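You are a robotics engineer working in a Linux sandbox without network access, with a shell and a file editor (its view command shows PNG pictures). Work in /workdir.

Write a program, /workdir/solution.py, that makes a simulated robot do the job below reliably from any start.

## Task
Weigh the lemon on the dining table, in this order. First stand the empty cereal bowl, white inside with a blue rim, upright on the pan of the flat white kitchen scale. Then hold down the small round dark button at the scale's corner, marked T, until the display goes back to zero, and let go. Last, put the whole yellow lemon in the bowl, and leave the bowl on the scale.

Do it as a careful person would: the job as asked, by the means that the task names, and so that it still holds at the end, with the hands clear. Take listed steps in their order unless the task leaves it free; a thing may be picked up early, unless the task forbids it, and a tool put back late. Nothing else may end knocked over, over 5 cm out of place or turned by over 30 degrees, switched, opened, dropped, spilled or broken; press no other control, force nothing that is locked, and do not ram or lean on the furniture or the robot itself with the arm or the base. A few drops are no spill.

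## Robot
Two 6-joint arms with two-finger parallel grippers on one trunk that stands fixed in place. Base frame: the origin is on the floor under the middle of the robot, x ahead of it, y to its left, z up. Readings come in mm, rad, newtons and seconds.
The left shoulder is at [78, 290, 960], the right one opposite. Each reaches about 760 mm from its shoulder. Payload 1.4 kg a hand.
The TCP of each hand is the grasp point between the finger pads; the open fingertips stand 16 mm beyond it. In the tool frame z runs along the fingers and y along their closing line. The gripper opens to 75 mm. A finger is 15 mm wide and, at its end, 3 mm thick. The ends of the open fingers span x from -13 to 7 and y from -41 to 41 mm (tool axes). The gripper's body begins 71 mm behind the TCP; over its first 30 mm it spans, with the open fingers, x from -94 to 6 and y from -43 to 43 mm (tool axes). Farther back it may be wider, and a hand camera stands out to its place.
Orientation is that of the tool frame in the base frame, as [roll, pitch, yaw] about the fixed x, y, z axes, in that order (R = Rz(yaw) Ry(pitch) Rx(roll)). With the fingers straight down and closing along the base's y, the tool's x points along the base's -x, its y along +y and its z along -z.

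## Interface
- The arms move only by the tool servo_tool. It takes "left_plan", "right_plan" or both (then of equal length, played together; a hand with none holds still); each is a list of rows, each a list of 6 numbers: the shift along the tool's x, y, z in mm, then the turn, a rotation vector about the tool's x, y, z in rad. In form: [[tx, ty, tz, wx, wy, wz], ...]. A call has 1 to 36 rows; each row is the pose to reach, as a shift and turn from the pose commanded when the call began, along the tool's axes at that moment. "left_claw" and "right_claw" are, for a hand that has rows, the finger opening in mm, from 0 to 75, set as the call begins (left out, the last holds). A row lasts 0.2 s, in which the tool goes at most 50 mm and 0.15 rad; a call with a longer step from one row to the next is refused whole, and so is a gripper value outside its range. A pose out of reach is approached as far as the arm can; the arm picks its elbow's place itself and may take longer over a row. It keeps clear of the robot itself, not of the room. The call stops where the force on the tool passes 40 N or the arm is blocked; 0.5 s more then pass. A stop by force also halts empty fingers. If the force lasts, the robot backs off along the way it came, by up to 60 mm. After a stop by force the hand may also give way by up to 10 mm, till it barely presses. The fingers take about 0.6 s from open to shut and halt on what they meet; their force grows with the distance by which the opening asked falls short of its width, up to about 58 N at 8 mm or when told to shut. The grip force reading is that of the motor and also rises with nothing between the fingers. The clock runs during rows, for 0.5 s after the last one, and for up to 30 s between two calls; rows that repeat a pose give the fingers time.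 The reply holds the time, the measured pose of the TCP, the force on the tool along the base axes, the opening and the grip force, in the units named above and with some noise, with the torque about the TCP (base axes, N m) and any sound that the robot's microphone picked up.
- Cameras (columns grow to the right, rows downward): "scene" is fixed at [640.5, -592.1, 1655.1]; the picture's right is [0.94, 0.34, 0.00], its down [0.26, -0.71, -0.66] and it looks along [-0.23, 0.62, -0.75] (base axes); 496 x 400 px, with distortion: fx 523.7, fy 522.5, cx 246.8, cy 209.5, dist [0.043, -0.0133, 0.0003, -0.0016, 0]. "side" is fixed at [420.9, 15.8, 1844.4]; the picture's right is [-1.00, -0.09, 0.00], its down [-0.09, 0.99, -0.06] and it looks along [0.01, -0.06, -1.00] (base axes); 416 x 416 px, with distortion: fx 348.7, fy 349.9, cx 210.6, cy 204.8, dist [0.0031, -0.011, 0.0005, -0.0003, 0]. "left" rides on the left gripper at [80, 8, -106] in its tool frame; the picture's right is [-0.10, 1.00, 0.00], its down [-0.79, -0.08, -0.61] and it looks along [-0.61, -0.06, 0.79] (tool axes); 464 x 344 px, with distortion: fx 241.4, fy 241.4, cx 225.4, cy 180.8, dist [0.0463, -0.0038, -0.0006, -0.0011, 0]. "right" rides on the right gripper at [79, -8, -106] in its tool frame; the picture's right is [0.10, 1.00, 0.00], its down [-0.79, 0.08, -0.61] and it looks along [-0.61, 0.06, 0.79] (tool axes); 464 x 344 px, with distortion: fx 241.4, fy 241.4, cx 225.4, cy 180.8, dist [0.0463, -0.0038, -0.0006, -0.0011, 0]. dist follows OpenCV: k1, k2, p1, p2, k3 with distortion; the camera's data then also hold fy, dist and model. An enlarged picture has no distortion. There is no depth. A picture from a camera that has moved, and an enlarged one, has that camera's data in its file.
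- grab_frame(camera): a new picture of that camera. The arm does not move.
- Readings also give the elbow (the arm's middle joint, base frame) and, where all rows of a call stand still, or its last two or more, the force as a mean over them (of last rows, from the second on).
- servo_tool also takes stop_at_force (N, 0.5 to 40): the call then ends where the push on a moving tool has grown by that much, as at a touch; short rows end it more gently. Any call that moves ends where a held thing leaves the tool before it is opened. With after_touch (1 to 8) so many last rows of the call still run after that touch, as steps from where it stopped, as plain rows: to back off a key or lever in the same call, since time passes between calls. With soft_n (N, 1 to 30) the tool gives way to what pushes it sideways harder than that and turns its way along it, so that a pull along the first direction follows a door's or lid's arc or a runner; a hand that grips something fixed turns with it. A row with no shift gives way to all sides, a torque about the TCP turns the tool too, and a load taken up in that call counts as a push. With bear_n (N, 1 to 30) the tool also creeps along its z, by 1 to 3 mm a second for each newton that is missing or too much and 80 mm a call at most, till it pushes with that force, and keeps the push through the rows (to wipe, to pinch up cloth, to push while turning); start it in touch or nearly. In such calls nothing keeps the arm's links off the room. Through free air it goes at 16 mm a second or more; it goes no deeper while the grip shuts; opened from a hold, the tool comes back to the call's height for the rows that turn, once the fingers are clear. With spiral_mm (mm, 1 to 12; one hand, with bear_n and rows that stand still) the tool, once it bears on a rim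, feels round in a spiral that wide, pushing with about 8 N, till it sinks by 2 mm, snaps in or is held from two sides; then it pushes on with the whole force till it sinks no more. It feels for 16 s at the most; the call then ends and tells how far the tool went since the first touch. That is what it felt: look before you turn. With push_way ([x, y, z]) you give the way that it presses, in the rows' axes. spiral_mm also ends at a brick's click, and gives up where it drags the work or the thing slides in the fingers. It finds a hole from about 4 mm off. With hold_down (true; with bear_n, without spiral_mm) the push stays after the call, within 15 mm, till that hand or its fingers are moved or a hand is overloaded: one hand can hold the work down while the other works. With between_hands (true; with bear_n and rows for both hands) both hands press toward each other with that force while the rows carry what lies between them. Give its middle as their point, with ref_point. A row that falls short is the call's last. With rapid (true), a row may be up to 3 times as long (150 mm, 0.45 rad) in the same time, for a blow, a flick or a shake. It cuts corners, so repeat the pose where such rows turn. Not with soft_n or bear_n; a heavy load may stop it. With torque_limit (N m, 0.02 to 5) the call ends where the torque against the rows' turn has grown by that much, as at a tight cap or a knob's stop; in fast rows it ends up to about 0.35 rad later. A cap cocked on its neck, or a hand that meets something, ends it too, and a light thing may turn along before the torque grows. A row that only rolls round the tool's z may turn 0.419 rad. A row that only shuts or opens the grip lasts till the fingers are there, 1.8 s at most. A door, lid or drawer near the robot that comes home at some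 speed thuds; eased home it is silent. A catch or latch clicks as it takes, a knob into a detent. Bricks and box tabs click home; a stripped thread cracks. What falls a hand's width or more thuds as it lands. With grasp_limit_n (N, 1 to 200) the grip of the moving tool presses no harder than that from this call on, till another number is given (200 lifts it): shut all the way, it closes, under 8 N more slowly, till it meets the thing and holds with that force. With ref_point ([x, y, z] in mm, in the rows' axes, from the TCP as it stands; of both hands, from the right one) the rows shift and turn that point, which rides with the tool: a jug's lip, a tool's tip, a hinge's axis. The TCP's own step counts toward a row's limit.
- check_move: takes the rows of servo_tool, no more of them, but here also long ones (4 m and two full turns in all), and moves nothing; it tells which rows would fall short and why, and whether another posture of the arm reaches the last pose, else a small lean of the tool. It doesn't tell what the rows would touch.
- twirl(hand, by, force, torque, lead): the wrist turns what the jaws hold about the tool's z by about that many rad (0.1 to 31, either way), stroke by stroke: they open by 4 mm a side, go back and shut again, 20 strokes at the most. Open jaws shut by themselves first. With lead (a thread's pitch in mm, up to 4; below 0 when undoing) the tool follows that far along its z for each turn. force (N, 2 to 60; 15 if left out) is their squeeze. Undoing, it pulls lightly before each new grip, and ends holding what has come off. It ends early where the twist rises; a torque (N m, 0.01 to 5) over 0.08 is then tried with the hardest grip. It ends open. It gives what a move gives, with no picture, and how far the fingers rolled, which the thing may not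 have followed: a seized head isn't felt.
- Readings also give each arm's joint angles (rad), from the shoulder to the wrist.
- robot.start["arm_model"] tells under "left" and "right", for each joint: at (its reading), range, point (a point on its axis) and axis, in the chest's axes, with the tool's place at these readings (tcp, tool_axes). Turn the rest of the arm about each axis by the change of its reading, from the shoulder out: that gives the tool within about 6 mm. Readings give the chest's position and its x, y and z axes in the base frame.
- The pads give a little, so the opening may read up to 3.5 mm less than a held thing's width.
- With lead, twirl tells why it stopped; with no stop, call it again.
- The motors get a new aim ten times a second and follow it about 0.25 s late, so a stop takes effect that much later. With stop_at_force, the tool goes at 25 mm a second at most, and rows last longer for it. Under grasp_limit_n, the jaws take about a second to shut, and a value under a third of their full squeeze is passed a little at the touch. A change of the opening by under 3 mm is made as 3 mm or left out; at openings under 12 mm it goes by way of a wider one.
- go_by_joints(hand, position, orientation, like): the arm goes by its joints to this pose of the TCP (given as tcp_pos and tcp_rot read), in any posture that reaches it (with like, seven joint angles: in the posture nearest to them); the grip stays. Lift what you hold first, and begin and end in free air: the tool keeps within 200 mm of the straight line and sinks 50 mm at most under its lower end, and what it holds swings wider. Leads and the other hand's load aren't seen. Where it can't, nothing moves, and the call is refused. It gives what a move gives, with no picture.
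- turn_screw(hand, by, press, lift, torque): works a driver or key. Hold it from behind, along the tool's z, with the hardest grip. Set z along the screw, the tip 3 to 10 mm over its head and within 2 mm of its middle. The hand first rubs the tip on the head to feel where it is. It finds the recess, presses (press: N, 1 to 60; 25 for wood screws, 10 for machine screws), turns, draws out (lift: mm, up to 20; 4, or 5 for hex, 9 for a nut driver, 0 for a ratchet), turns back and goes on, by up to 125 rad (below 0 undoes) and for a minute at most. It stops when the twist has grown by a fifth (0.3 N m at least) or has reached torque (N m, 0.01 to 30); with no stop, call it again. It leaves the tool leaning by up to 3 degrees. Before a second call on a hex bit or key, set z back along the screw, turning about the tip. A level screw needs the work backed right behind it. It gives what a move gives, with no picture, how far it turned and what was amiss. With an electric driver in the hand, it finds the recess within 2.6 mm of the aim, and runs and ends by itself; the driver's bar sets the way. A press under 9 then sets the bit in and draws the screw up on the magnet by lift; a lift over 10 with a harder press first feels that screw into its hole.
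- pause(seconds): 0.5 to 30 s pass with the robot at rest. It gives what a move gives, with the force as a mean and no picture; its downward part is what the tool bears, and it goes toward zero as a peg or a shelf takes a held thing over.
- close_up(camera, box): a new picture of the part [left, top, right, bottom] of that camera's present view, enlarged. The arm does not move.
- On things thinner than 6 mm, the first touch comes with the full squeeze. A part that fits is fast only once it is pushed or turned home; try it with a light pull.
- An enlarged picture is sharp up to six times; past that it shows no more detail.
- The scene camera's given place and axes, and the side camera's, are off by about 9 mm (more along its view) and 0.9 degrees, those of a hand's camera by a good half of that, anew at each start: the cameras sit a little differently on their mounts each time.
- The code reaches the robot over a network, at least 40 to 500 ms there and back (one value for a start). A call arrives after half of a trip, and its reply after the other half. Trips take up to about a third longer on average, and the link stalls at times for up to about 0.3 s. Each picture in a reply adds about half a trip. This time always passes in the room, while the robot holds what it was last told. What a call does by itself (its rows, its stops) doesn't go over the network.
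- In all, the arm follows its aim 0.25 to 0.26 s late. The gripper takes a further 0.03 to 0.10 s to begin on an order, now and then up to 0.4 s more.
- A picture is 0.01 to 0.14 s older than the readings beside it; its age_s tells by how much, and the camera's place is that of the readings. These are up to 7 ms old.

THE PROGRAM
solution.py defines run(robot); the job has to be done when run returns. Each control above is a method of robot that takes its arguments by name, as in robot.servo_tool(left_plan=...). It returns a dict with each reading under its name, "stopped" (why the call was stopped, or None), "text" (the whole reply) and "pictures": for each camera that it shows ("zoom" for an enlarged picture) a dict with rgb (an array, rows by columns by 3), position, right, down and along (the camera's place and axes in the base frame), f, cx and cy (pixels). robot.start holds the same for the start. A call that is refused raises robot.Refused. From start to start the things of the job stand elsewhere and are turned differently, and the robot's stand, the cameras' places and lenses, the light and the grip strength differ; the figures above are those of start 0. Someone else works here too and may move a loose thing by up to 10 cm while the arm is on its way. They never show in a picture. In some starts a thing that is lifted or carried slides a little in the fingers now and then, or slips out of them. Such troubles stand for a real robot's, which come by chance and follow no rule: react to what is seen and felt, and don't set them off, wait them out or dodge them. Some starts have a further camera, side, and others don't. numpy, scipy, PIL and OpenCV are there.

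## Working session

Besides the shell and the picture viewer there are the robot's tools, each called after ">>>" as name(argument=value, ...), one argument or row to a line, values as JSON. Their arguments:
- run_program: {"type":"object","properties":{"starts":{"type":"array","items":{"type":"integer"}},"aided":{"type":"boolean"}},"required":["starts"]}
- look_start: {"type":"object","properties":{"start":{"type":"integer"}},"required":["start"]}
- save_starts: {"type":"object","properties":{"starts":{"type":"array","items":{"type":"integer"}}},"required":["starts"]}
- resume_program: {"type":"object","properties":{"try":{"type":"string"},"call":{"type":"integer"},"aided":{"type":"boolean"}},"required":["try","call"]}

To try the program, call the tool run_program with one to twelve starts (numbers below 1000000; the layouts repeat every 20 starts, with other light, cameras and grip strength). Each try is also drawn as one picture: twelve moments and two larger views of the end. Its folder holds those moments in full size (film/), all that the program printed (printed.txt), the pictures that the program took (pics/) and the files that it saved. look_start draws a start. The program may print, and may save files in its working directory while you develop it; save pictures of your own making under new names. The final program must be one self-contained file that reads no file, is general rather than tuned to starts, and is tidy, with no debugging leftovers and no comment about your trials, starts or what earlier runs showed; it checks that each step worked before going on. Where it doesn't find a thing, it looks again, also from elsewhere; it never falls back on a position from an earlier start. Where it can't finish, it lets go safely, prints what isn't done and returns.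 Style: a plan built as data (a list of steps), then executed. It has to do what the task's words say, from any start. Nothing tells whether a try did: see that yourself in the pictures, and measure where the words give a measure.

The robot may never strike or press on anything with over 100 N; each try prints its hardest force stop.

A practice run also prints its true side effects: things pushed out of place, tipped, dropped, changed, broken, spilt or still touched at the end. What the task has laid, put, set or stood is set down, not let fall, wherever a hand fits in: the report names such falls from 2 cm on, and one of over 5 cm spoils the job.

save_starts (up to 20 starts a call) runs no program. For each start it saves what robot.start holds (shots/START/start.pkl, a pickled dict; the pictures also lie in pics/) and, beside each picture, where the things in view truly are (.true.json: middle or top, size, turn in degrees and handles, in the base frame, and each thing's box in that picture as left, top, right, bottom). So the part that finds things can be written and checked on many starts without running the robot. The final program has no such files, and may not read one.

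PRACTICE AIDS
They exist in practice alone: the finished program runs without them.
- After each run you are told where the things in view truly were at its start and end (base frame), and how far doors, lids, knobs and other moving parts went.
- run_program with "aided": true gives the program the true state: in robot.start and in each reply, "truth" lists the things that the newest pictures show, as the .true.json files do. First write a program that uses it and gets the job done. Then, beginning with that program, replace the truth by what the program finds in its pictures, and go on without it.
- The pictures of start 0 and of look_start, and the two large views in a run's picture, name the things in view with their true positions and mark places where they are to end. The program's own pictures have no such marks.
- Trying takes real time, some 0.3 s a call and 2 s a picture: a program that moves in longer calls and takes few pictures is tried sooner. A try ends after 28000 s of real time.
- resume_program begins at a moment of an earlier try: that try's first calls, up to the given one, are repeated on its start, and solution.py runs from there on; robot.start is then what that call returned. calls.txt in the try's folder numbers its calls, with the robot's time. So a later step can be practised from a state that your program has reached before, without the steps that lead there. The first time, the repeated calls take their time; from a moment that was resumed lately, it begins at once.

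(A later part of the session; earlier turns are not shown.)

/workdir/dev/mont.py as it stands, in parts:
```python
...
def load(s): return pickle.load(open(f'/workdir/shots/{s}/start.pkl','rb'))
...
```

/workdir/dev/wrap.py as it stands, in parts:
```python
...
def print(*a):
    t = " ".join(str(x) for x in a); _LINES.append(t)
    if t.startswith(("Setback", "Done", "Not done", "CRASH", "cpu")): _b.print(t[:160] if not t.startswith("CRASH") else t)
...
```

```bash
cd /workdir && cat src/c_find.py; cat dev/sh.py; cat dev/wrap.py
```

```text
# ---------------------------------------------------------------- finding things

# Outward across an Edge, its image steps with this sign; test holds the colours of both sides.
Edge = namedtuple("Edge", "points outward image sign test")
# For each edge, a Fit tells how much of it was found: of its part in view, and of the whole.
Fit = namedtuple("Fit", "pose shares found")


def scale_probes(view):
    """Points of the scale with a map of how well a pixel suits them, and their weight."""
    inner = rounded_box(SCALE_HALF - 7, SCALE_CORNER - 7, 25)[0]
    middle = rounded_box(SCALE_HALF - 45, 10, 40)[0] + [15, 0, 0]
    outer = rounded_box(SCALE_HALF + 7, SCALE_CORNER + 7, 25)[0]
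    display = DISPLAY + np.array([[x, y, 0] for x in (-6, 6) for y in (-24, -8, 8, 24)])
    other = (1 - view.white) * (1 - view.blue)
    return [(inner, view.white - other, 1.0), (middle, view.white - other, 0.3),
            (outer, other - view.white, 1.0), (display, view.green - 0.3, 0.5),
            (BUTTON + 5 * circle(4), view.dark * ramp(view.blueness, -0.3, -0.2) - 0.3, 0.25)]


def bowl_probes(view):
    rim = cv2.dilate(view.blue * cv2.dilate(view.white, np.ones((7, 7))), np.ones((3, 3)))
    inside = 2 * view.white - 1
    return [(circle(24) * (RIM_RADIUS - 9), inside, 1.0), (circle(8) * 35, inside, 0.4),
            (circle(24) * (RIM_RADIUS + 9), -inside, 0.7), (circle(36) * RIM_RADIUS, rim, 1.8)]


def lemon_probes(view):
    ripe = view.yellow * ramp(view.redness, 0.24, 0.17)
    return [(np.vstack([circle(8) * 17, circle(3) * 6]), 2 * ripe - 1, 1.0),
            (circle(12) * 52, 1 - 2 * view.yellow, 0.5)]


def weigh_probes(view, probes, blur):
    """A function that scores many poses at once by the colours that their probes fall on."""
    maps = [(points, cv2.GaussianBlur(image * view.free, (0, 0), blur), weight)
            for points, image, weight in probes]

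    def score(places, axes):
        total = np.zeros(len(places))
        for points, image, weight in maps:
            spots = places[:, None] + points @ axes.transpose(0, 2, 1)
            total += weight * view.sample(image, view.project(spots)).mean(1)
        return total
    return score


def sweep(view, probes, middle, half, headings, step):
    """The likeliest few level poses in a stretch of the table."""
    score = weigh_probes(view, probes, max(0.7, 0.3 * step * view.pixels_per_mm(middle)))
    offsets = [np.arange(-(extent // step), extent // step + 1) * step for extent in half]
    places = middle + np.array([[x, y, 0] for x in offsets[0] for y in offsets[1]])
    turns = np.array([turn(UP * angle) for angle in headings])
    scores = np.array([score(places, axes[None]) for axes in turns])
    poses = []
    for _ in range(4):
        which, where = np.unravel_index(scores.argmax(), scores.shape)
        if scores[which, where] <= 0:
            break
        poses.append(Pose(places[where], turns[which]))
        alike = np.cos(np.array(headings) - headings[which]) > 0
        scores[np.ix_(alike, np.linalg.norm(places - places[where], axis=1) < 40)] = 0
    return poses


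def home_in(view, probes, pose, spread):
    """Shift and turn a rough pose till its probes fall on the right colours."""
    chance = np.random.default_rng(0)
    mean, scatter = np.zeros(6), np.eye(6)
    for blur in (5.0, 2.5, 1.2):
        score = weigh_probes(view, probes, max(0.7, blur * view.pixels_per_mm(pose.at)))
        for _ in range(4):
            draws = chance.multivariate_normal(mean, scatter, 500)
            moves = draws * spread
            merit = score(pose.at + moves[:, :3], turn(moves[:, 3:]) @ pose.axes)
            best = draws[np.argsort(0.01 * (draws ** 2).sum(1) - merit)[:40]]
            mean, scatter = best.mean(0), 1.2 * np.cov(best.T) + 0.001 * np.eye(6)
    return moved(pose, mean * spread)


def moved(pose, move):
    return Pose(pose.at + move[:3], turn(move[3:]) @ pose.axes)


def scale_edges(view, pose):
    """The edges of plate, display and button as this view shows them."""
    eye = local(pose, view.camera.at)

    def skirted(points, outward, drop):
        facing = ((eye - points) * outward).sum(1) > 0
        return points - drop * facing[:, None] * UP, outward

    plate = skirted(*rounded_box(SCALE_HALF, SCALE_CORNER, 7), SCALE_PLATE)
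    display, outward = rounded_box(DISPLAY_HALF, 0, 4)
    button = skirted(BUTTON + BUTTON_RADIUS * circle(20), circle(20), BUTTON[2])
    red, blue = (np.ascontiguousarray(view.rgb[..., channel]) for channel in (0, 2))
    return [Edge(*plate, blue, -1, (view.white, 1 - view.white)),
            Edge(DISPLAY + display, outward, red, 1, (view.green, view.white)),
            Edge(*button, view.light, 1, (view.dark, view.white))]


def bowl_edges(view, pose):
    """The line where the white inside of the bowl meets its blue rim."""
    radial = circle(90)
    sight = unit(radial * RIM_RADIUS - local(pose, view.camera.at))
    outward = unit(np.cross(sight, np.cross(UP, radial)))
    red = np.ascontiguousarray(view.rgb[..., 0])
    tint = cv2.dilate(ramp(view.blueness - view.redness, -0.03, 0.1), np.ones((3, 3)))
    return [Edge(radial * RIM_RADIUS - RIM_BEAD * outward, outward, red, -1, (view.white, tint))]


def trace(view, pose, edge, reach):
    """Look across an edge for its step. Gives pixels, normals, which were in view, which found."""
    points = place(pose, edge.points)
    pixels = view.project(points)
    outward = view.project(points + 0.2 * edge.outward @ pose.axes.T) - pixels
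    along = view.project(points + 0.2 * np.cross(UP, edge.outward) @ pose.axes.T) - pixels
    along = unit(along + 1e-9)
    normals = along[:, ::-1] * [1, -1]
    normals *= np.where((normals * outward).sum(1) < 0, -1, 1)[:, None]
    steps = np.arange(-reach - 4, reach + 4.1, 0.5)
    scan = pixels[:, None] + steps[:, None] * normals[:, None]
    profile = sum(view.sample(edge.image, scan + side * along[:, None]) for side in (-1, 0, 1)) / 3
    before, after = profile[:, :-4], profile[:, 4:]
    rise = (edge.sign * (after - before) / (after + before + 40))[:, 4:-4]
    free = view.sample(view.free, scan) > 0.99
    inner, outer = (view.sample(image, scan) for image in edge.test)
    suits = np.maximum(inner[:, :-12], inner[:, 2:-10]) * np.maximum(outer[:, 12:], outer[:, 9:-3])
    steps = steps[6:-6]
    merit = rise * (suits > 0.15) * free[:, 2:-10] * free[:, 10:-2]
    best = (np.minimum(merit, 0.05 + 0.3 * merit) * np.exp(-0.5 * (steps / reach) ** 2)).argmax(1)
    rows = np.arange(len(best))
    near = np.clip(best[:, None] + np.arange(-3, 4), 0, len(steps) - 1)
    peak = np.maximum(rise[rows[:, None], near] - 0.5 * rise[rows, best][:, None], 1e-9)
    offset = (peak * steps[near]).sum(1) / peak.sum(1)
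    in_view = free[:, len(free[0]) // 2]
    return pixels + offset[:, None] * normals, normals, in_view, merit[rows, best] > 0.02


def fit_edges(view, edges_of, guess, start, spread):
    """The pose near guess whose edges lie on those of the picture, beginning at start."""
    move = np.concatenate([start.at - guess.at, turn_vector(start.axes @ guess.axes.T)]) / spread
    zoom = max(1.0, view.pixels_per_mm(guess.at) / 1.5)
    for reach in np.round(np.array([7, 5, 3, 3, 2]) * zoom):
        pose = moved(guess, move * spread)
        edges = edges_of(view, pose)
        traces = [trace(view, pose, edge, reach) for edge in edges]
        points = np.vstack([edge.points for edge in edges])
        pixels, normals, in_view, found = (np.concatenate(part) for part in zip(*traces))

        def gaps(trial):
            seen = view.project(place(moved(guess, trial * spread), points))
            return ((seen - pixels) * normals).sum(1)

        for _ in range(4):
            gap = gaps(move)
            slope = np.column_stack([(gaps(move + 1e-3 * e) - gap) / 1e-3 for e in np.eye(6)])
            weight = found / (1 + (gap / (0.25 * reach)) ** 2) / zoom ** 2
            move = move - np.linalg.solve(slope.T * weight @ slope + np.eye(6),
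                                          slope.T * weight @ gap + move)
    close = found & in_view & (np.abs(gaps(move)) < 1.2 * zoom)
    cuts = np.cumsum([len(edge.points) for edge in edges])[:-1]
    parts = list(zip(np.split(close, cuts), np.split(in_view, cuts)))
    return Fit(moved(guess, move * spread), [hit.sum() / max(seen.sum(), 1) for hit, seen in parts],
               [hit.mean() for hit, _ in parts])


def spread_of(shift, rise, lean, swing):
    """How far a pose may lie from its guess: mm sideways and up, degrees of lean and heading."""
    return np.array([shift, shift, rise, *np.radians([lean, lean, swing])])


def best_fit(view, probes, edges_of, guesses, spread):
    fits = [fit_edges(view, edges_of, guess, start, spread) for guess in guesses
            for start in (guess, home_in(view, probes, guess, spread))]
    return sorted(fits, key=lambda fit: -sum(fit.found))


def fit_scale(view, guesses, spread):
    """The scale's pose near one of the guesses, if plate, display and button bear it out."""
    for fit in best_fit(view, scale_probes(view), scale_edges, guesses, spread):
        (plate, display, button), found = fit.shares, fit.found
        if plate > 0.45 and found[0] > 0.15 and max(display, button) > 0.5 and sum(found[1:]) > 0.5:
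            return fit.pose
    return None


def fit_bowl(view, guesses, spread):
    """The bowl's pose near one of the guesses; failing that, it may stand askew on something."""
    for allowance in (spread, np.maximum(spread, spread_of(15, 15, 12, 1))):
        for fit in best_fit(view, bowl_probes(view), bowl_edges, guesses, allowance):
            if fit.shares[0] > 0.65 and fit.found[0] > 0.35:
                return fit.pose
    return None


def lemon_outline(view, guess):
    """Sight lines along the edge of the lemon-coloured patch at guess."""
    size = LEMON_RADIUS * view.pixels_per_mm(guess)
    _, parts, stats, middles = cv2.connectedComponentsWithStats(
        ((view.yellow > 0.5) & (view.free > 0)).astype(np.uint8))
    area = stats[1:, cv2.CC_STAT_AREA] / (np.pi * size ** 2)
    away = np.linalg.norm(middles[1:] - view.project(guess), axis=1) / size
    fitting = (area > 0.3) & (area < 2.5) & (away < 2)
    if not fitting.any():
        return None
    patch = parts == 1 + np.where(fitting, away, np.inf).argmin()
    if np.median(view.redness[patch]) > 0.21 or np.median(view.blueness[patch]) > -0.95:
        return None
    outline = cv2.findContours(patch.astype(np.uint8), cv2.RETR_EXTERNAL, cv2.CHAIN_APPROX_NONE)
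    pixels = max(outline[0], key=len)[:, 0].astype(float)
    clear = cv2.erode(view.free, np.ones((5, 5)), borderValue=0)
    pixels = pixels[view.sample(clear, pixels) > 0.5]
    if len(pixels) < 2.5 * size:
        return None
    return view.rays(pixels + 0.5 * unit(pixels - pixels.mean(0)))


def fit_lemon(view, guesses, spread):
    """The lemon's pose, with x along its length, at the first guess that shows its outline."""
    for guess in guesses:
        rays = lemon_outline(view, guess.at)
        pose = None if rays is None else fit_lemon_outline(view, rays, guess, spread)
        if pose:
            return pose
    return None


def fit_lemon_outline(view, rays, guess, spread):
    radii = np.array([LEMON_HALF_LENGTH, LEMON_RADIUS, LEMON_RADIUS])
    grain = max(1.5, 1 / view.pixels_per_mm(guess.at)) * np.sqrt(len(rays) / 25)

    def gaps(pose):
        eye, lines = local(pose, view.camera.at) / radii, unit(rays @ pose.axes / radii)
        return (np.linalg.norm(np.cross(lines, eye), axis=1) - 1) * LEMON_RADIUS

    def pose_of(trial):
        return Pose(guess.at + trial[:3], turn(UP * trial[3]) @ guess.axes)

    def misfit(trial):
        return np.concatenate([gaps(pose_of(trial)) / grain, trial[:3] / spread[:3]])

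    middle = unit(rays.mean(0))
    start = view.camera.at + middle * (middle @ (guess.at - view.camera.at)) - guess.at
    best = min((least_squares(misfit, [*start, angle]) for angle in (0, 1, -1)),
               key=lambda result: result.cost)
    pose = pose_of(best.x)
    return pose if np.median(np.abs(gaps(pose))) < 3 else None


def read_display(view, scale):
    """Whether the display shows "zero" or a "weight"; None if it can't be read.

    The text is centred, so only a weight of several digits puts ink near the display's ends.
    """
    across, down = np.meshgrid(np.arange(-27.5, 27.6, 0.25), np.arange(-10, 10.1, 0.25))
    pixels = view.project(place(scale, DISPLAY + np.stack([-down, -across, 0 * down], axis=-1)))
    free, light = view.sample(view.free, pixels) > 0.99, view.sample(view.light, pixels)
    if free.mean() < 0.85:
        return None
    light = cv2.GaussianBlur(np.where(free, light, np.median(light)), (0, 0), 1.2)
    depth = cv2.morphologyEx(light, cv2.MORPH_BLACKHAT, np.ones((19, 19)))
    stroke = np.maximum(cv2.dilate(depth, np.ones((13, 13))), 0.4 * np.percentile(depth, 97))
    inked = depth > np.maximum(0.5 * stroke, 0.06 * np.median(light))
    _, parts, stats, _ = cv2.connectedComponentsWithStats(inked.astype(np.uint8))
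    glyphs = sorted((left, height, label) for label, (left, _, _, height, area) in enumerate(stats)
                    if label and area > 150 and height > 24)
    ink = np.isin(parts, [label for _, _, label in glyphs])
    if (ink & (np.abs(across) > 20)).sum() > 100:
        return "weight"
    if len(glyphs) != 2 or across[ink].max() < 11:
        return None
    _, height, label = glyphs[0]
    blank = np.pad(parts != label, 1, constant_values=1).astype(np.uint8)
    tallest_hole = cv2.connectedComponentsWithStats(blank)[2][2:, cv2.CC_STAT_HEIGHT].max(initial=0)
    return "zero" if tallest_hole > 0.45 * height else None


# height: of its frame over what it stands on; radius: of a close-up; step, headings: of a sweep;
# rise: how unsure its height is; widths: the least and the greatest gap of fingers that hold it.
Thing = namedtuple("Thing", "name height radius probes fit step headings rise widths")
SCALE = Thing("scale", SCALE_HEIGHT, 150, scale_probes, fit_scale, 12, 24, 12, None)
BOWL = Thing("bowl", BOWL_DEPTH, 100, bowl_probes, fit_bowl, 7, 1, 10, (1, 13))
LEMON = Thing("lemon", LEMON_RADIUS, 60, lemon_probes, fit_lemon, 7, 1, 2, (35, 68))
import sys,pickle,glob; sys.path.insert(0,'/workdir/dev')
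from mont import *
run=glob.glob(f'/workdir/runs/{sys.argv[1]}*')[0]; want=[int(x) for x in sys.argv[2].split(',')] if len(sys.argv)>2 and sys.argv[2]!='all' else None
cols=int(sys.argv[3]) if len(sys.argv)>3 else 4
L=pickle.load(open(f'{run}/log.pkl','rb'))
ims=[]
for n,(name,kw,r) in enumerate(L):
    if (want and n not in want) or (not want and n==0): continue
    for c,p in r.get('pictures',{}).items():
        im=p['rgb'].copy(); cv2.putText(im,str(n),(5,25),0,0.9,(255,0,0),2); ims.append(im)
mont(ims,cols,'/workdir/dev/show.png')


# ================================================================ DEV WRAPPER (not in the final file)
import pickle as _pickle, time as _time, traceback as _tb
np.set_printoptions(precision=1, suppress=True, linewidth=200)
DEV = globals().get("DEV", {})
import builtins as _b
_LINES = []
def print(*a):
    t = " ".join(str(x) for x in a); _LINES.append(t)
    if t.startswith(("Setback", "Done", "Not done", "CRASH", "cpu")): _b.print(t[:160] if not t.startswith("CRASH") else t)
_job_run = run
_STATE = {}

class _Proxy:
    def __init__(self, robot):
        self._r = robot; self.Refused = robot.Refused
        self.start = dict(robot.start)
        if DEV.get("noside"):
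            self.start["pictures"] = {k: v for k, v in robot.start["pictures"].items() if k != "side"}
        self.log = [("start", {}, robot.start)]
        self.truth = {}
        self._note(robot.start)
    def _note(self, r):
        for t in r.get("truth", None) or []:
            self.truth[t["name"]] = t
    def __getattr__(self, name):
        f = getattr(self._r, name)
        def call(**kw):
            try:
                r = f(**kw)
            except self.Refused as e:
                self.log.append((name, kw, {"refused": str(e)})); print("   REFUSED", name, e); raise
            self.log.append((name, kw, r)); self._note(r)
            n = len(self.log) - 1
            if name == "servo_tool":
                side = "left" if "left_plan" in kw else "right"
                rows = np.array(kw[side + "_plan"])
                opt = {k: v for k, v in kw.items() if not k.endswith("_plan") and k != "push_way"}
                print(f"   {n} t{r['time']:.0f} {side[0]} n{len(rows)} d{length(rows[-1,:3]):.0f} w{np.degrees(length(rows[-1,3:])):.0f} -> {np.array(r[side+'_tcp_pos'])} F{np.array(r[side+'_ft_force'])} gap {r[side+'_finger_gap']} {opt or ''} {r['stopped'] or ''}",
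                      *[k for k in r if "reach" in k], r.get("heard", ""))
            else:
                print(f"   {n} {name} {kw}")
            return r
        return call

def _true(name):
    t = _STATE["p"].truth.get(name)
    return None if t is None else np.array(t["centre"])

_NAMES = {"bowl": ("cereal bowl", 28), "lemon": ("lemon", 0), "scale": ("kitchen scale", 9)}
def _vs_truth(job, thing, pose):
    s, t = _true("kitchen scale"), _true(_NAMES[thing.name][0])
    if s is None or t is None or SCALE not in job.known: return ""
    return f"err {local(job.known[SCALE], pose.at) - (t + UP * _NAMES[thing.name][1] - s - UP * 9)}"

def _trace(cls, name, after=None):
    f = getattr(cls, name)
    def g(self, *a, **k):
        if after is None: print(f"{cls.__name__}.{name}")
        r = f(self, *a, **k)
        if after: print(f" {name}:", after(self, r, *a))
        return r
    setattr(cls, name, g)

def _pp(p): return None if p is None else f"{p.at} tilt {np.degrees(tilt(p)):.1f}"
_trace(Job, "seek", lambda j, r, thing, *a: f"{thing.name} {_pp(r)} " + (_vs_truth(j, thing, r) if r else ""))
_trace(Job, "find", lambda j, r, thing: f"{thing.name} {_pp(r[1])} " + _vs_truth(j, thing, r[1]))
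_trace(Job, "display", lambda j, r, *a: r)
_trace(Job, "check_hold", lambda j, r: f"in tool {inverse(j.hold.grip).at} " + _pp(compose(j.arm.tool, inverse(j.hold.grip))) + _vs_truth(j, j.hold.thing, compose(j.arm.tool, inverse(j.hold.grip))))
_trace(Arm, "true_up", lambda a, r, *x: f"{a.side} skew {np.degrees(turn_vector(a.skew))} offset {a.offset} mount {a.mount.at - a.given_mount.at} {a.calibrated}")
for _s in PLAN:
    for _i, _a in enumerate(_s.actions):
        def _w(job, _a=_a):
            _STATE["job"] = job
            print("==", _a.__name__); _a(job)
        _s.actions[_i] = _w
_trace(Job, "recover")

_search = search
def search(eye, thing, *a):
    if isinstance(eye, RoomCamera) and thing.name in DEV.get("blind", ()): return None
    return _search(eye, thing, *a)

_carry = Job.carry
def _carry2(job, target):
    if job.hold.thing is LEMON and DEV.get("drop") is not None and len(job.hold.way) == DEV["drop"]:
        DEV["drop"] = None
        job.arm.travel(target, pace=16, opening=75); job.arm.grip(0, 16); job.hold.way.append(target)
    else: _carry(job, target)
Job.carry = _carry2

def run(robot):
    p = _STATE["p"] = _Proxy(robot)
    t0 = _time.process_time()
    try:
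        _job_run(p)
    except Exception:
        print("CRASH", _tb.format_exc())
    finally:
        print("cpu", round(_time.process_time() - t0, 1), "calls", len(p.log))
        open("detail.txt", "w").write("\n".join(_LINES) + "\n")
        if not DEV.get("replay"):
            _pickle.dump(p.log, open("log.pkl", "wb"))

if DEV.get("overlean"):
    _grips = bowl_grips
    def bowl_grips(bearings, side, pitch, overlean=None):
        return _grips(bearings, side, pitch, 0.0 if overlean is None else np.radians(DEV["overlean"]))

if DEV.get("forget"):
    def _forget(job):
        if DEV["forget"] > 0:
            DEV["forget"] -= 1; job.known.clear(); raise Trouble("dev: forget")
    PLAN[2].actions.append(_forget); PLAN[3].actions.append(_forget)
```

```bash
cd /workdir && cat src/d_arm.py src/e_plan.py; python dev/sh.py 017_start119 81,87,88,92,95,116 3
```

```text
# ---------------------------------------------------------------- arms and cameras

class Arm:
    """One arm with its camera.

    The hand does not quite lie where it is read. `skew` and `offset` are the turn and the shift
    between the two, as its camera last saw them; poses handed in and out allow for both.
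    `lead` is how far the arm aims beyond the tool to make its soft joints bear a force.
    """

    def __init__(self, robot, side):
        self.robot, self.side, self.reply = robot, side, robot.start
        model = robot.start["arm_model"][side]
        chest = Pose(np.array(robot.start["chest position"]), np.array(robot.start["chest axes"]).T)
        self.real = np.linalg.norm(model["axis"], axis=1) > 0.5
        self.zero, self.limits = (np.array(model[key])[self.real] for key in ("at", "range"))
        self.pivots = place(chest, np.array(model["point"])[self.real])
        self.spindles = unit(np.array(model["axis"])[self.real] @ chest.axes.T)
        axes = Rotation.from_matrix(np.transpose(model["tool_axes"])).as_matrix()
        self.hand = compose(chest, Pose(np.array(model["tcp"]), axes))
        self.skew, self.offset, self.lead = np.eye(3), np.zeros(3), ORIGIN
        picture = robot.start["pictures"][side]
        self.gains = white_balance(picture["rgb"])
        self.given_mount = self.mount = compose(inverse(self.tool), picture_pose(picture))
        self.brightest = picture["rgb"]
        self.calibrated = self.clicked = False

    @property
    def tool(self):
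        axes = Rotation.from_euler("xyz", self.reply[self.side + "_tcp_rot"]).as_matrix()
        return Pose(self.offset + self.reply[self.side + "_tcp_pos"], self.skew @ axes)

    @property
    def joints(self):
        return np.array(self.reply[self.side + "_joint angles"])[self.real]

    @property
    def gap(self):
        return self.reply[self.side + "_finger_gap"]

    def bearing(self, point):
        return heading(point - self.pivots[0])

    def forward(self, joints):
        """Tool poses for rows of joint angles, with each joint's axis and a point on it."""
        link = repeated(shifted(ORIGIN, self.offset), len(joints))
        spindles, pivots = [], []
        for spindle, pivot, angle in zip(self.spindles, self.pivots, (joints - self.zero).T):
            spindles.append(link.axes @ spindle)
            pivots.append(link.at + link.axes @ pivot)
            swing = turn(angle[:, None] * spindle)
            link = compose(link, Pose(pivot - swing @ pivot, swing))
        tool = compose(link, self.hand)
        return Pose(tool.at, self.skew @ tool.axes), np.stack(spindles, 1), np.stack(pivots, 1)

    def solve(self, poses):
        """Joint angles for tool poses, and whether they reach them."""
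        at, axes = np.reshape(poses.at, (-1, 3)), np.reshape(poses.axes, (-1, 3, 3))
        joints = np.tile([0, 0.6, 1.6, 0.6, np.pi / 2, 0], (len(at), 1))
        for _ in range(30):
            tool, spindles, pivots = self.forward(joints)
            twist = turn_vector(axes @ tool.axes.transpose(0, 2, 1)) @ self.skew
            error = np.hstack([at - tool.at, 200 * twist])
            rate = np.dstack([np.cross(spindles, tool.at[:, None] - pivots), 200 * spindles])
            step = np.linalg.solve(rate @ rate.transpose(0, 2, 1) + 100 * np.eye(6),
                                   rate @ error[..., None])[..., 0]
            step /= np.maximum(1, np.abs(step).max(1, keepdims=True) / 0.4)
            joints = np.clip(joints + step, *self.limits.T)
        return joints, np.linalg.norm(error, axis=1) < 1

    def strain(self, poses):
        """A cost for each pose: zero at ease, about one near a limit, huge out of reach."""
        joints, reached = self.solve(poses)
        room = np.minimum(joints - self.limits[:, 0], self.limits[:, 1] - joints)
        tight = ramp(room, 0.22, 0.0) ** 2
        stretched = 2 * ramp(joints[:, 2], 1.0, 0.2) ** 2
        return np.where(reached, 3 * (tight.sum(1) + stretched), 1e3)

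    def eased(self, pose):
        """The pose, with the fingers leaned outward as far as its reach calls for."""
        leans = np.radians(np.arange(0, 41, 4))
        axes = turn(np.outer(leans, np.cross(level(self.bearing(pose.at)), UP))) @ pose.axes
        poses = Pose(np.tile(pose.at, (len(leans), 1)), axes)
        return pick(poses, (self.strain(poses) + 8 * leans).argmin())

    def as_read(self, pose):
        return Pose(pose.at - self.offset, self.skew.T @ pose.axes)

    def servo(self, steps, opening=None, **options):
        """Run through poses given from the present aim, one a row, and rest at the last."""
        rows = np.hstack([steps.at, turn_vector(steps.axes)]).tolist()
        options[self.side + "_plan"] = rows + rows[-1:]
        if opening is not None:
            options[self.side + "_claw"] = float(opening)
        self.reply = self.robot.servo_tool(**options)
        self.clicked |= "click" in self.reply.get("heard", "")
        if self.reply["stopped"]:
            self.lead = ORIGIN
            raise Trouble(f"the {self.side} arm {self.reply['stopped']}")

    def steer(self, origin, aims, **options):
        for first in range(0, len(aims.at), 35):
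            part = pick(aims, slice(first, first + 35))
            self.servo(compose(inverse(origin), part), **options)
            origin = pick(part, -1)

    def follow(self, path, **options):
        """Take the tool through these poses."""
        origin, aims = (compose(self.as_read(poses), self.lead) for poses in (self.tool, path))
        self.steer(origin, aims, **options)
        if "out of reach" in self.reply["text"] and length(self.tool.at - path.at[-1]) > 20:
            raise Trouble(f"a place is out of the {self.side} arm's reach")

    def bear(self, point, force):
        """Keep the tool in place and have it exert this force at this point."""
        _, (spindles,), (pivots,) = self.forward(self.joints[None])
        give = np.cross(spindles, point - pivots) @ force / STIFFNESS
        poses = self.as_read(self.forward(np.array([self.joints, self.joints + give]))[0])
        before, self.lead = self.lead, compose(inverse(pick(poses, 0)), pick(poses, 1))
        self.steer(before, line(before, self.lead, 6))

    def relax(self):
        if self.lead is not ORIGIN:
            before, self.lead = self.lead, ORIGIN
            self.steer(before, line(before, ORIGIN, 6))

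    def move(self, target, pace=20.0, **options):
        """Go straight to a pose, at so many mm a row."""
        self.follow(line(self.tool, target, pace), **options)

    def settle(self, target, within, pace=12.0):
        """Go to a pose, and make up for what the soft joints fall short."""
        for _ in range(3):
            if length(self.tool.at - target.at) > within or turn_apart(self.tool, target) > 0.04:
                self.move(target, pace)

    def travel(self, target, pace=30.0, **options):
        """Swing to a pose joint by joint, no lower on the way than at either end."""
        (goal,), (reached,) = self.solve(target)
        if not reached:
            raise Trouble(f"a place is out of the {self.side} arm's reach")
        shares = np.linspace(0, 1, 241)[:, None]
        path = self.forward(self.joints + shares * (goal - self.joints))[0]
        path.at[:] += (1 - shares) * (self.tool.at - path.at[0])
        path.at[:, 2] = np.maximum(path.at[:, 2], min(self.tool.at[2], target.at[2]))
        swings = turn_vector(path.axes[1:] @ path.axes[:-1].transpose(0, 2, 1))
        stride = np.linalg.norm([np.diff(path.at, axis=0) / pace, swings / 0.1], axis=2).max()
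        count = int(240 * stride) + 1
        rows = np.round(np.arange(1, count + 1) * 240 / count).astype(int)
        self.follow(pick(path, rows), **options)

    def grip(self, opening, force=200):
        self.servo(repeated(ORIGIN, 6), opening, grasp_limit_n=force)

    def pause(self, seconds):
        self.reply = self.robot.pause(seconds=seconds)

    def view_of(self, picture):
        read = compose(picture_pose(picture), inverse(self.given_mount))
        tool = Pose(read.at + self.offset, self.skew @ read.axes)
        view = View(picture, self.gains, compose(tool, self.mount))
        view.hide_gripper(tool, self.gap)
        return view

    def look(self):
        picture = self.robot.grab_frame(camera=self.side)["pictures"][self.side]
        if not self.calibrated and self.gap > OPEN - 1:
            self.brightest = np.maximum(self.brightest, picture["rgb"])
            fingers = View({**picture, "rgb": self.brightest}, self.gains, self.given_mount)
            mount = camera_mount(fingers, OPEN)
            self.mount, self.calibrated = mount or self.mount, mount is not None
        return self.view_of(picture)

    def look_closer(self, box):
        return self.view_of(self.robot.close_up(camera=self.side, box=box)["pictures"]["zoom"])

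    def true_up(self, seen, known):
        """Correct skew and offset so that a thing seen at one pose lies at its known one."""
        correction, tool = compose(known, inverse(seen)), self.tool
        self.skew = correction.axes @ self.skew
        self.offset = self.offset + place(correction, tool.at) - tool.at


class RoomCamera:
    """A fixed camera."""

    def __init__(self, robot, name):
        self.robot, self.name = robot, name
        self.gains = white_balance(robot.start["pictures"][name]["rgb"])
        self.correction = ORIGIN

    def view_of(self, picture):
        return View(picture, self.gains, compose(self.correction, picture_pose(picture)))

    def look(self):
        return self.view_of(self.robot.grab_frame(camera=self.name)["pictures"][self.name])

    def look_closer(self, box):
        return self.view_of(self.robot.close_up(camera=self.name, box=box)["pictures"]["zoom"])

    def true_up(self, seen, known):
        self.correction = compose(compose(known, inverse(seen)), self.correction)


# ---------------------------------------------------------------- choosing poses

def gripper_points(gap):
    """Points on the outside of fingers, body and camera, in the tool's frame."""
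    shares = np.linspace(0, 1, 4)[:, None, None, None]
    fingers = finger_sections(gap)
    fingers = np.concatenate([fingers, (fingers[:, :, :2] + fingers[:, :, 2:]) / 2], axis=2)
    lengthwise = (1 - shares[..., None]) * fingers[:, :-1] + shares[..., None] * fingers[:, 1:]
    low, high = body_corners(gap)[[0, -1]]
    body = [[x, y, high[2]] for x in np.linspace(low[0], high[0], 6)
            for y in np.linspace(low[1], high[1], 8)]
    camera = [[x, y, z] for x in (40, 70, 100) for y in (-25, 25) for z in (-125, -88)]
    return np.vstack([lengthwise.reshape(-1, 3), body, camera])


def distance_to_bowl(bowl, points):
    inside = local(bowl, points)
    flat = np.stack([np.hypot(inside[..., 0], inside[..., 1]), inside[..., 2]], axis=-1)
    distances = []
    for start, way in zip(BOWL_PROFILE, np.diff(BOWL_PROFILE, axis=0)):
        share = np.clip((flat - start) @ way / (way @ way), 0, 1)
        distances.append(np.linalg.norm(flat - start - share[..., None] * way, axis=-1))
    return np.min(distances, axis=0) - RIM_BEAD


def distance_to_scale(scale, points):
    inside = local(scale, points)
    beyond = np.concatenate([np.abs(inside[..., :2]) - SCALE_HALF, inside[..., 2:]], axis=-1)
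    return np.linalg.norm(np.maximum(beyond, 0), axis=-1) + np.minimum(beyond.max(-1), 0)


def distance_to_lemon(lemon, points):
    return np.linalg.norm(points - lemon.at, axis=-1) - LEMON_HALF_LENGTH


DISTANCE_TO = {SCALE: distance_to_scale, BOWL: distance_to_bowl, LEMON: distance_to_lemon}
HULL = {BOWL: np.vstack([circle(32) * (radius + 3) + UP * z for radius, z in BOWL_PROFILE[1:]]),
        LEMON: np.vstack([33 * (np.cos(up) * circle(12) + np.sin(up) * UP)
                          for up in np.linspace(-1.2, 1.2, 5)])}


def clearance(poses, gap, distance_to):
    """How near the gripper comes to something in each of these poses."""
    points = poses.at[:, None] + gripper_points(gap) @ poses.axes.transpose(0, 2, 1)
    return distance_to(points).min(1)


def crowding(distance, wanted):
    return 6 * np.clip(1 - distance / wanted, 0, 3) ** 2


def pairs(firsts, seconds):
    return [grid.ravel() for grid in np.meshgrid(firsts, seconds)]


def tool_axes(bearing, leans, rolls):
    """Fingers down, leaned outward along bearing and rolled, for all pairs of these degrees."""
    lean, roll = np.radians(pairs(leans, rolls))
    axes = (turn(UP * bearing) @ turn(np.outer(-lean, [0, 1, 0])) @ np.diag([-1.0, 1.0, -1.0])
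            @ turn(np.outer(roll, UP)))
    return axes, lean, roll


def cheapest(options, purpose):
    """Of several (arm, poses, costs), the arm and the pose that cost least."""
    arm, poses, costs = min(options, key=lambda option: option[2].min())
    if costs.min() > TOO_COSTLY:
        raise Trouble(f"no arm has the reach and the room to {purpose}")
    return arm, pick(poses, costs.argmin())


def lookouts(arm, point, height):
    """Poses at this height over the table whose camera shows the point clear of the fingers."""
    axes, lean, roll = tool_axes(arm.bearing(point), np.arange(-10, 46, 5), [-20, 0, 20])
    sight = axes @ (arm.mount.axes @ unit(np.array([0, -0.3, 1])))
    camera = axes @ arm.mount.at
    reach = (TABLE + height + camera[:, 2] - point[2]) / -sight[:, 2]
    poses = Pose(point - reach[:, None] * sight - camera, axes)
    return arm, poses, arm.strain(poses) + np.abs(lean) + np.abs(roll)


def bowl_grips(bearings, side, pitch, overlean=0.0):
    """Tool poses in the bowl's frame that pinch its wall at these bearings from its middle.

    The fingers may lean more than the wall does, to reach farther; the bowl then tips to fit.
    """
    outward = level(bearings)
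    down = -np.cos(WALL_SLOPE) * UP - np.sin(WALL_SLOPE) * outward
    closing = side * (np.cos(WALL_SLOPE) * outward - np.sin(WALL_SLOPE) * UP)
    axes = np.stack([np.cross(closing, down), closing, down], axis=-1)
    axes = axes @ turn([side * overlean, pitch, 0])
    return Pose(RIM_RADIUS * outward + 14 * down - axes @ WALL_PAD, axes)


def bowl_seat(scale):
    """Where the middle of the bowl's rim is when it stands on the pan."""
    return place(scale, PAN) + UP * BOWL_DEPTH


def bowl_drops(arm, grip, scale):
    """Poses that stand the bowl, held by this grip, on the pan.

    An arm that can't reach the pan's middle stops short of it, for the other arm to take over.
    """
    seat = bowl_seat(scale)
    bearing = arm.bearing(seat)
    spin, short = pairs(np.radians(np.arange(-80, 81, 10)), [0, 7, 14, 28, 42, 56])
    bowls = Pose(seat - np.outer(short, level(bearing)),
                 turn(np.outer(spin + bearing + np.pi - heading(grip.at), UP)))
    poses = compose(bowls, grip)
    strain = arm.strain(poses) + arm.strain(shifted(poses, UP * CARRY))
    return arm, poses, strain + short / 5 + 0.3 * np.abs(spin)


def bowl_grasps(arm, bowl, scale, distance_to):
    """Ways to take the bowl by its wall so that it can also be stood on the scale."""
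    offsets = np.radians(np.arange(-80, 81, 10))
    bearings = heading(local(bowl, arm.pivots[0])) + offsets
    at, axes, costs = [], [], []
    for side in (1, -1):
        for pitch, overlean in np.radians([(0, 0), (-10, 0), (-20, 0), (0, 10), (0, 20)]):
            grasps = compose(bowl, bowl_grips(bearings, side, pitch, overlean))
            facing = unit(bowl_seat(scale) - bowl.at) @ grasps.axes[:, :, 0].T
            at.append(grasps.at)
            axes.append(grasps.axes)
            costs.append(arm.strain(grasps) + 0.5 * arm.strain(backed(grasps, HOVER))
                         + bowl_drops(arm, bowl_grips(0.0, side, pitch), scale)[2].min()
                         + crowding(clearance(grasps, BOWL_OPENING, distance_to), 15)
                         + 2 * abs(pitch) + 25 * overlean + 0.3 * np.abs(offsets) + 0.3 * facing)
    return arm, Pose(np.concatenate(at), np.concatenate(axes)), np.concatenate(costs)


def lowest_tip(axes):
    """The part of the shut fingers' end that touches a level surface first, from the TCP."""
    corners = finger_sections(0)[:, 0].reshape(-1, 3) @ np.swapaxes(axes, -1, -2)
    weights = np.exp((corners[..., 2:].min(-2, keepdims=True) - corners[..., 2:]) / 1.0)
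    return (corners * weights).sum(-2) / weights.sum(-2)


def button_presses(arm, scale, bowl):
    """Poses that set the shut fingers on the button, clear of the bowl, the display in sight."""
    button = place(scale, BUTTON)
    axes, lean, _ = tool_axes(arm.bearing(button), np.arange(0, 36, 5), np.arange(-100, 101, 10))
    poses = Pose(button - lowest_tip(axes), axes)
    cameras = compose(poses, arm.mount)
    corners = place(scale, DISPLAY + [[x, y, 0] for x in (-14, 14) for y in (-34, 34)])
    seen = (corners - cameras.at[:, None]) @ cameras.axes
    across, down = (seen[..., axis] / np.maximum(seen[..., 2], 1) for axis in (0, 1))
    tip = local(arm.mount, FINGERTIP)
    behind_fingers = down - tip[1] / tip[2] - 1.1 * (np.abs(across - tip[0] / tip[2]) - 0.1)
    hidden = np.max([np.abs(across) - 0.85, -down - 0.68, down - 0.3, behind_fingers], axis=(0, 2))
    shares = np.linspace(0, 1, 12)[:, None, None]
    sight_lines = (1 - shares) * cameras.at + shares * place(scale, DISPLAY + [14, 0, 0])
    costs = (arm.strain(poses) + arm.strain(shifted(poses, UP * BUTTON_HOVER)) + 3 * lean
             + crowding(clearance(poses, 0, lambda points: distance_to_bowl(bowl, points)), 25)
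             + crowding(distance_to_bowl(bowl, sight_lines).min(0), 10)
             + 3 * ramp(hidden, -0.05, 0.1))
    return arm, poses, costs


def lemon_seat(bowl):
    """Where the lemon's middle is when it lies in the bowl."""
    return bowl.at + UP * (BOWL_FLOOR + LEMON_RADIUS - BOWL_DEPTH)


def over_rim(pose):
    """The pose from which the hand slants down to this one in the bowl."""
    return shifted(pose, OVER_RIM * (UP - pose.axes[..., 2] * [0.5, 0.5, 0]))


def lemon_drops(arm, bowl, held_at):
    """Poses that lay the lemon, held at this point of the tool, in the bowl."""
    seat = lemon_seat(bowl)
    axes, lean, _ = tool_axes(arm.bearing(seat), np.arange(0, 46, 5), np.arange(-100, 101, 10))
    poses = Pose(seat - axes @ held_at, axes)
    room = clearance(poses, LEMON_OPENING, lambda points: distance_to_bowl(bowl, points))
    swing = np.linalg.norm(turn_vector(axes @ arm.tool.axes.T), axis=1)
    costs = (arm.strain(poses) + arm.strain(over_rim(poses)) + crowding(room, 14)
             + 2 * lean + np.abs(axes[:, 2, 1]) + 0.3 * swing)
    return arm, poses, costs


def lemon_grasps(arm, lemon, bowl, distance_to):
    """Ways to take the lemon from above, best across its length, to lay it in the bowl."""
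    axes, lean, _ = tool_axes(arm.bearing(lemon.at), np.arange(0, 41, 5), np.arange(-100, 101, 10))
    poses = Pose(lemon.at - axes @ LEMON_PAD, axes)
    room = np.min([clearance(backed(poses, back), OPEN, distance_to) for back in (0, 20, 40)], 0)
    costs = (arm.strain(poses) + arm.strain(backed(poses, HOVER)) + crowding(room, 12)
             + 2 * lean + 2 * np.abs(axes[:, 2, 1]) + 1.5 * (axes[:, :, 1] @ lemon.axes[:, 0]) ** 2)
    return arm, poses, costs + lemon_drops(arm, bowl, LEMON_PAD)[2].min()
```

View /workdir/dev/show.png

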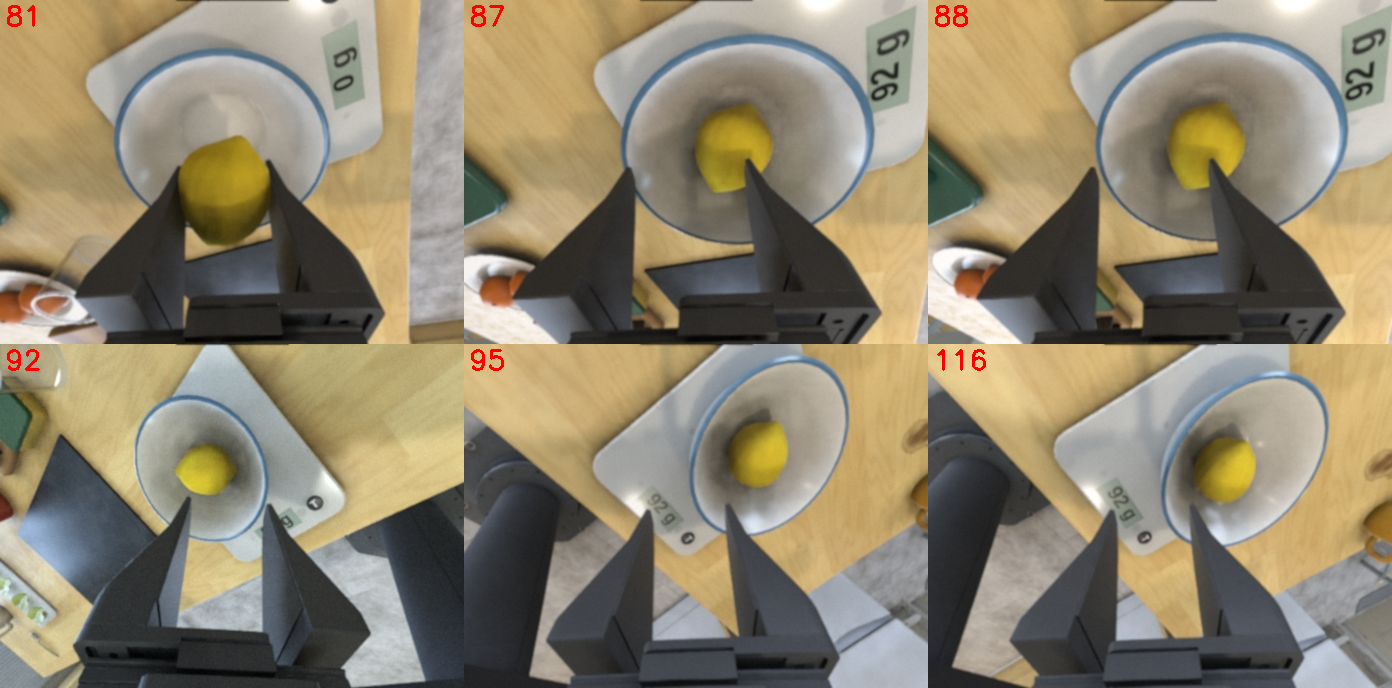

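```bash
cd /workdir && python - <<'E'
import pickle,numpy as np
np.set_printoptions(precision=3,suppress=True,linewidth=200)
L=pickle.load(open('runs/017_start119/log.pkl','rb'))
for n in range(78,90):
    name,kw,r=L[n]
    print(n,name,r.get('time'),r.get('left_tcp_pos'),r.get('left_tcp_rot'),r.get('left_joint angles'), [ (c,p.get('age_s'),np.array(p['position'])) for c,p in r.get('pictures',{}).items()])
print(L[86][1]); print(L[86][2]['text']); print(L[87][2]['text'])
print(L[0][2]['arm_model']['left']['range'])
E
```

```text
78 servo_tool 124.3 [428.6, 145.9, 880.8] [-3.088, -0.052, -1.841] [0.264, 0.483, 0.0, 1.632, 0.974, 1.518, 1.567] []
79 servo_tool 127.4 [516.4, 45.1, 877.3] [-3.093, -0.049, -1.866] [0.412, 1.07, 0.0, 0.63, 1.388, 1.527, 1.691] []
80 grab_frame None None None None [('left', 0.024, array([481.7, -21.7, 984.8]))]
81 grab_frame None None None None [('left', 0.029, array([482.1, -22. , 986. ]))]
82 servo_tool 130.6 [520.3, 51.6, 824.1] [-3.117, -0.047, -1.847] [0.398, 1.107, 0.0, 0.768, 1.236, 1.527, 1.695] []
83 servo_tool 131.7 [523.5, 53.1, 820.9] [-3.107, -0.049, -1.845] [0.391, 1.11, 0.0, 0.775, 1.216, 1.525, 1.691] []
84 servo_tool 133.2 [524.0, 52.8, 812.6] [-3.105, -0.049, -1.845] [0.393, 1.115, 0.0, 0.798, 1.187, 1.525, 1.691] []
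85 servo_tool 135.5 [524.3, 52.7, 812.4] [-3.103, -0.053, -1.85] [0.391, 1.117, 0.0, 0.798, 1.183, 1.524, 1.684] []
86 servo_tool 137.6 [569.7, 34.9, 897.9] [-2.889, -0.073, -1.864] [0.389, 1.15, 0.0, 0.426, 1.306, 1.524, 1.682] []
87 grab_frame None None None None [('left', 0.041, array([ 516.3,  -23.9, 1006.4]))]
88 grab_frame None None None None [('left', 0.043, array([ 516.6,  -24.1, 1003.4]))]
89 servo_tool 144.4 [282.1, 357.4, 1027.7] [3.082, 0.007, -2.875] [-0.218, 0.016, 0.0, 1.621, 1.503, 1.63, 0.049] []
{'left_plan': [[0.6132953913012216, -0.44172901726165037, -11.809187504406282, 0.0, 0.0, 0.0], [1.2265907826025, -0.8834580345233007, -23.618375008812336, 0.0, 0.0, 0.0], [1.83988617390375, -1.3251870517848374, -35.427562513218504, 0.0, 0.0, 0.0], [2.4531815652050284, -1.7669160690464878, -47.236750017624786, 0.0, 0.0, 0.0], [3.06647695650625, -2.2086450863080245, -59.04593752203084, 0.0, 0.0, 0.0], [3.6797723478075284, -2.650374103569561, -70.85512502643701, 0.0, 0.0, 0.0], [3.6797723478075284, -2.650374103569561, -70.85512502643701, 0.0, 0.0, 0.0]]}
time: 137.6
left_tcp_pos: [569.7, 34.9, 897.9]
left_tcp_rot: [-2.889, -0.073, -1.864]
left_ft_force: [-12.3, 4.7, -4.1]
left_torque: [-0.54, -1.36, 0.05]
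left_finger_gap: 67.2
left_grip_force: 0.1
left_joint angles: [0.389, 1.15, 0.0, 0.426, 1.306, 1.524, 1.682]
left_elbow: [301.0, 201.0, 1067.9]
right_tcp_pos: [308.8, -338.3, 965.3]
right_tcp_rot: [3.101, 0.185, 2.934]
right_ft_force: [2.0, 0.0, -0.2]
right_torque: [-0.03, 0.03, -0.08]
right_finger_gap: 75.0
right_grip_force: 0.1
right_joint angles: [-0.18, -0.082, 0.0, 1.946, 1.091, 1.536, 0.028]
right_elbow: [58.9, -299.9, 1223.0]
left joints allow a turn about the tool's z of: [0.0, -0.349]
chest position: [-0.0, -0.1, 960.1]
chest axes: [[1.0, 0.0, 0.0], [0.0, 1.0, 0.0], [0.0, 0.0, 1.0]]
taken
[[-2.58309, 3.01942], [-1.53589, 2.05949], [0.0, 0.0], [0.03491, 3.05433], [-1.53589, 1.53589], [0.03491, 3.10669], [-2.05949, 2.05949]]
```

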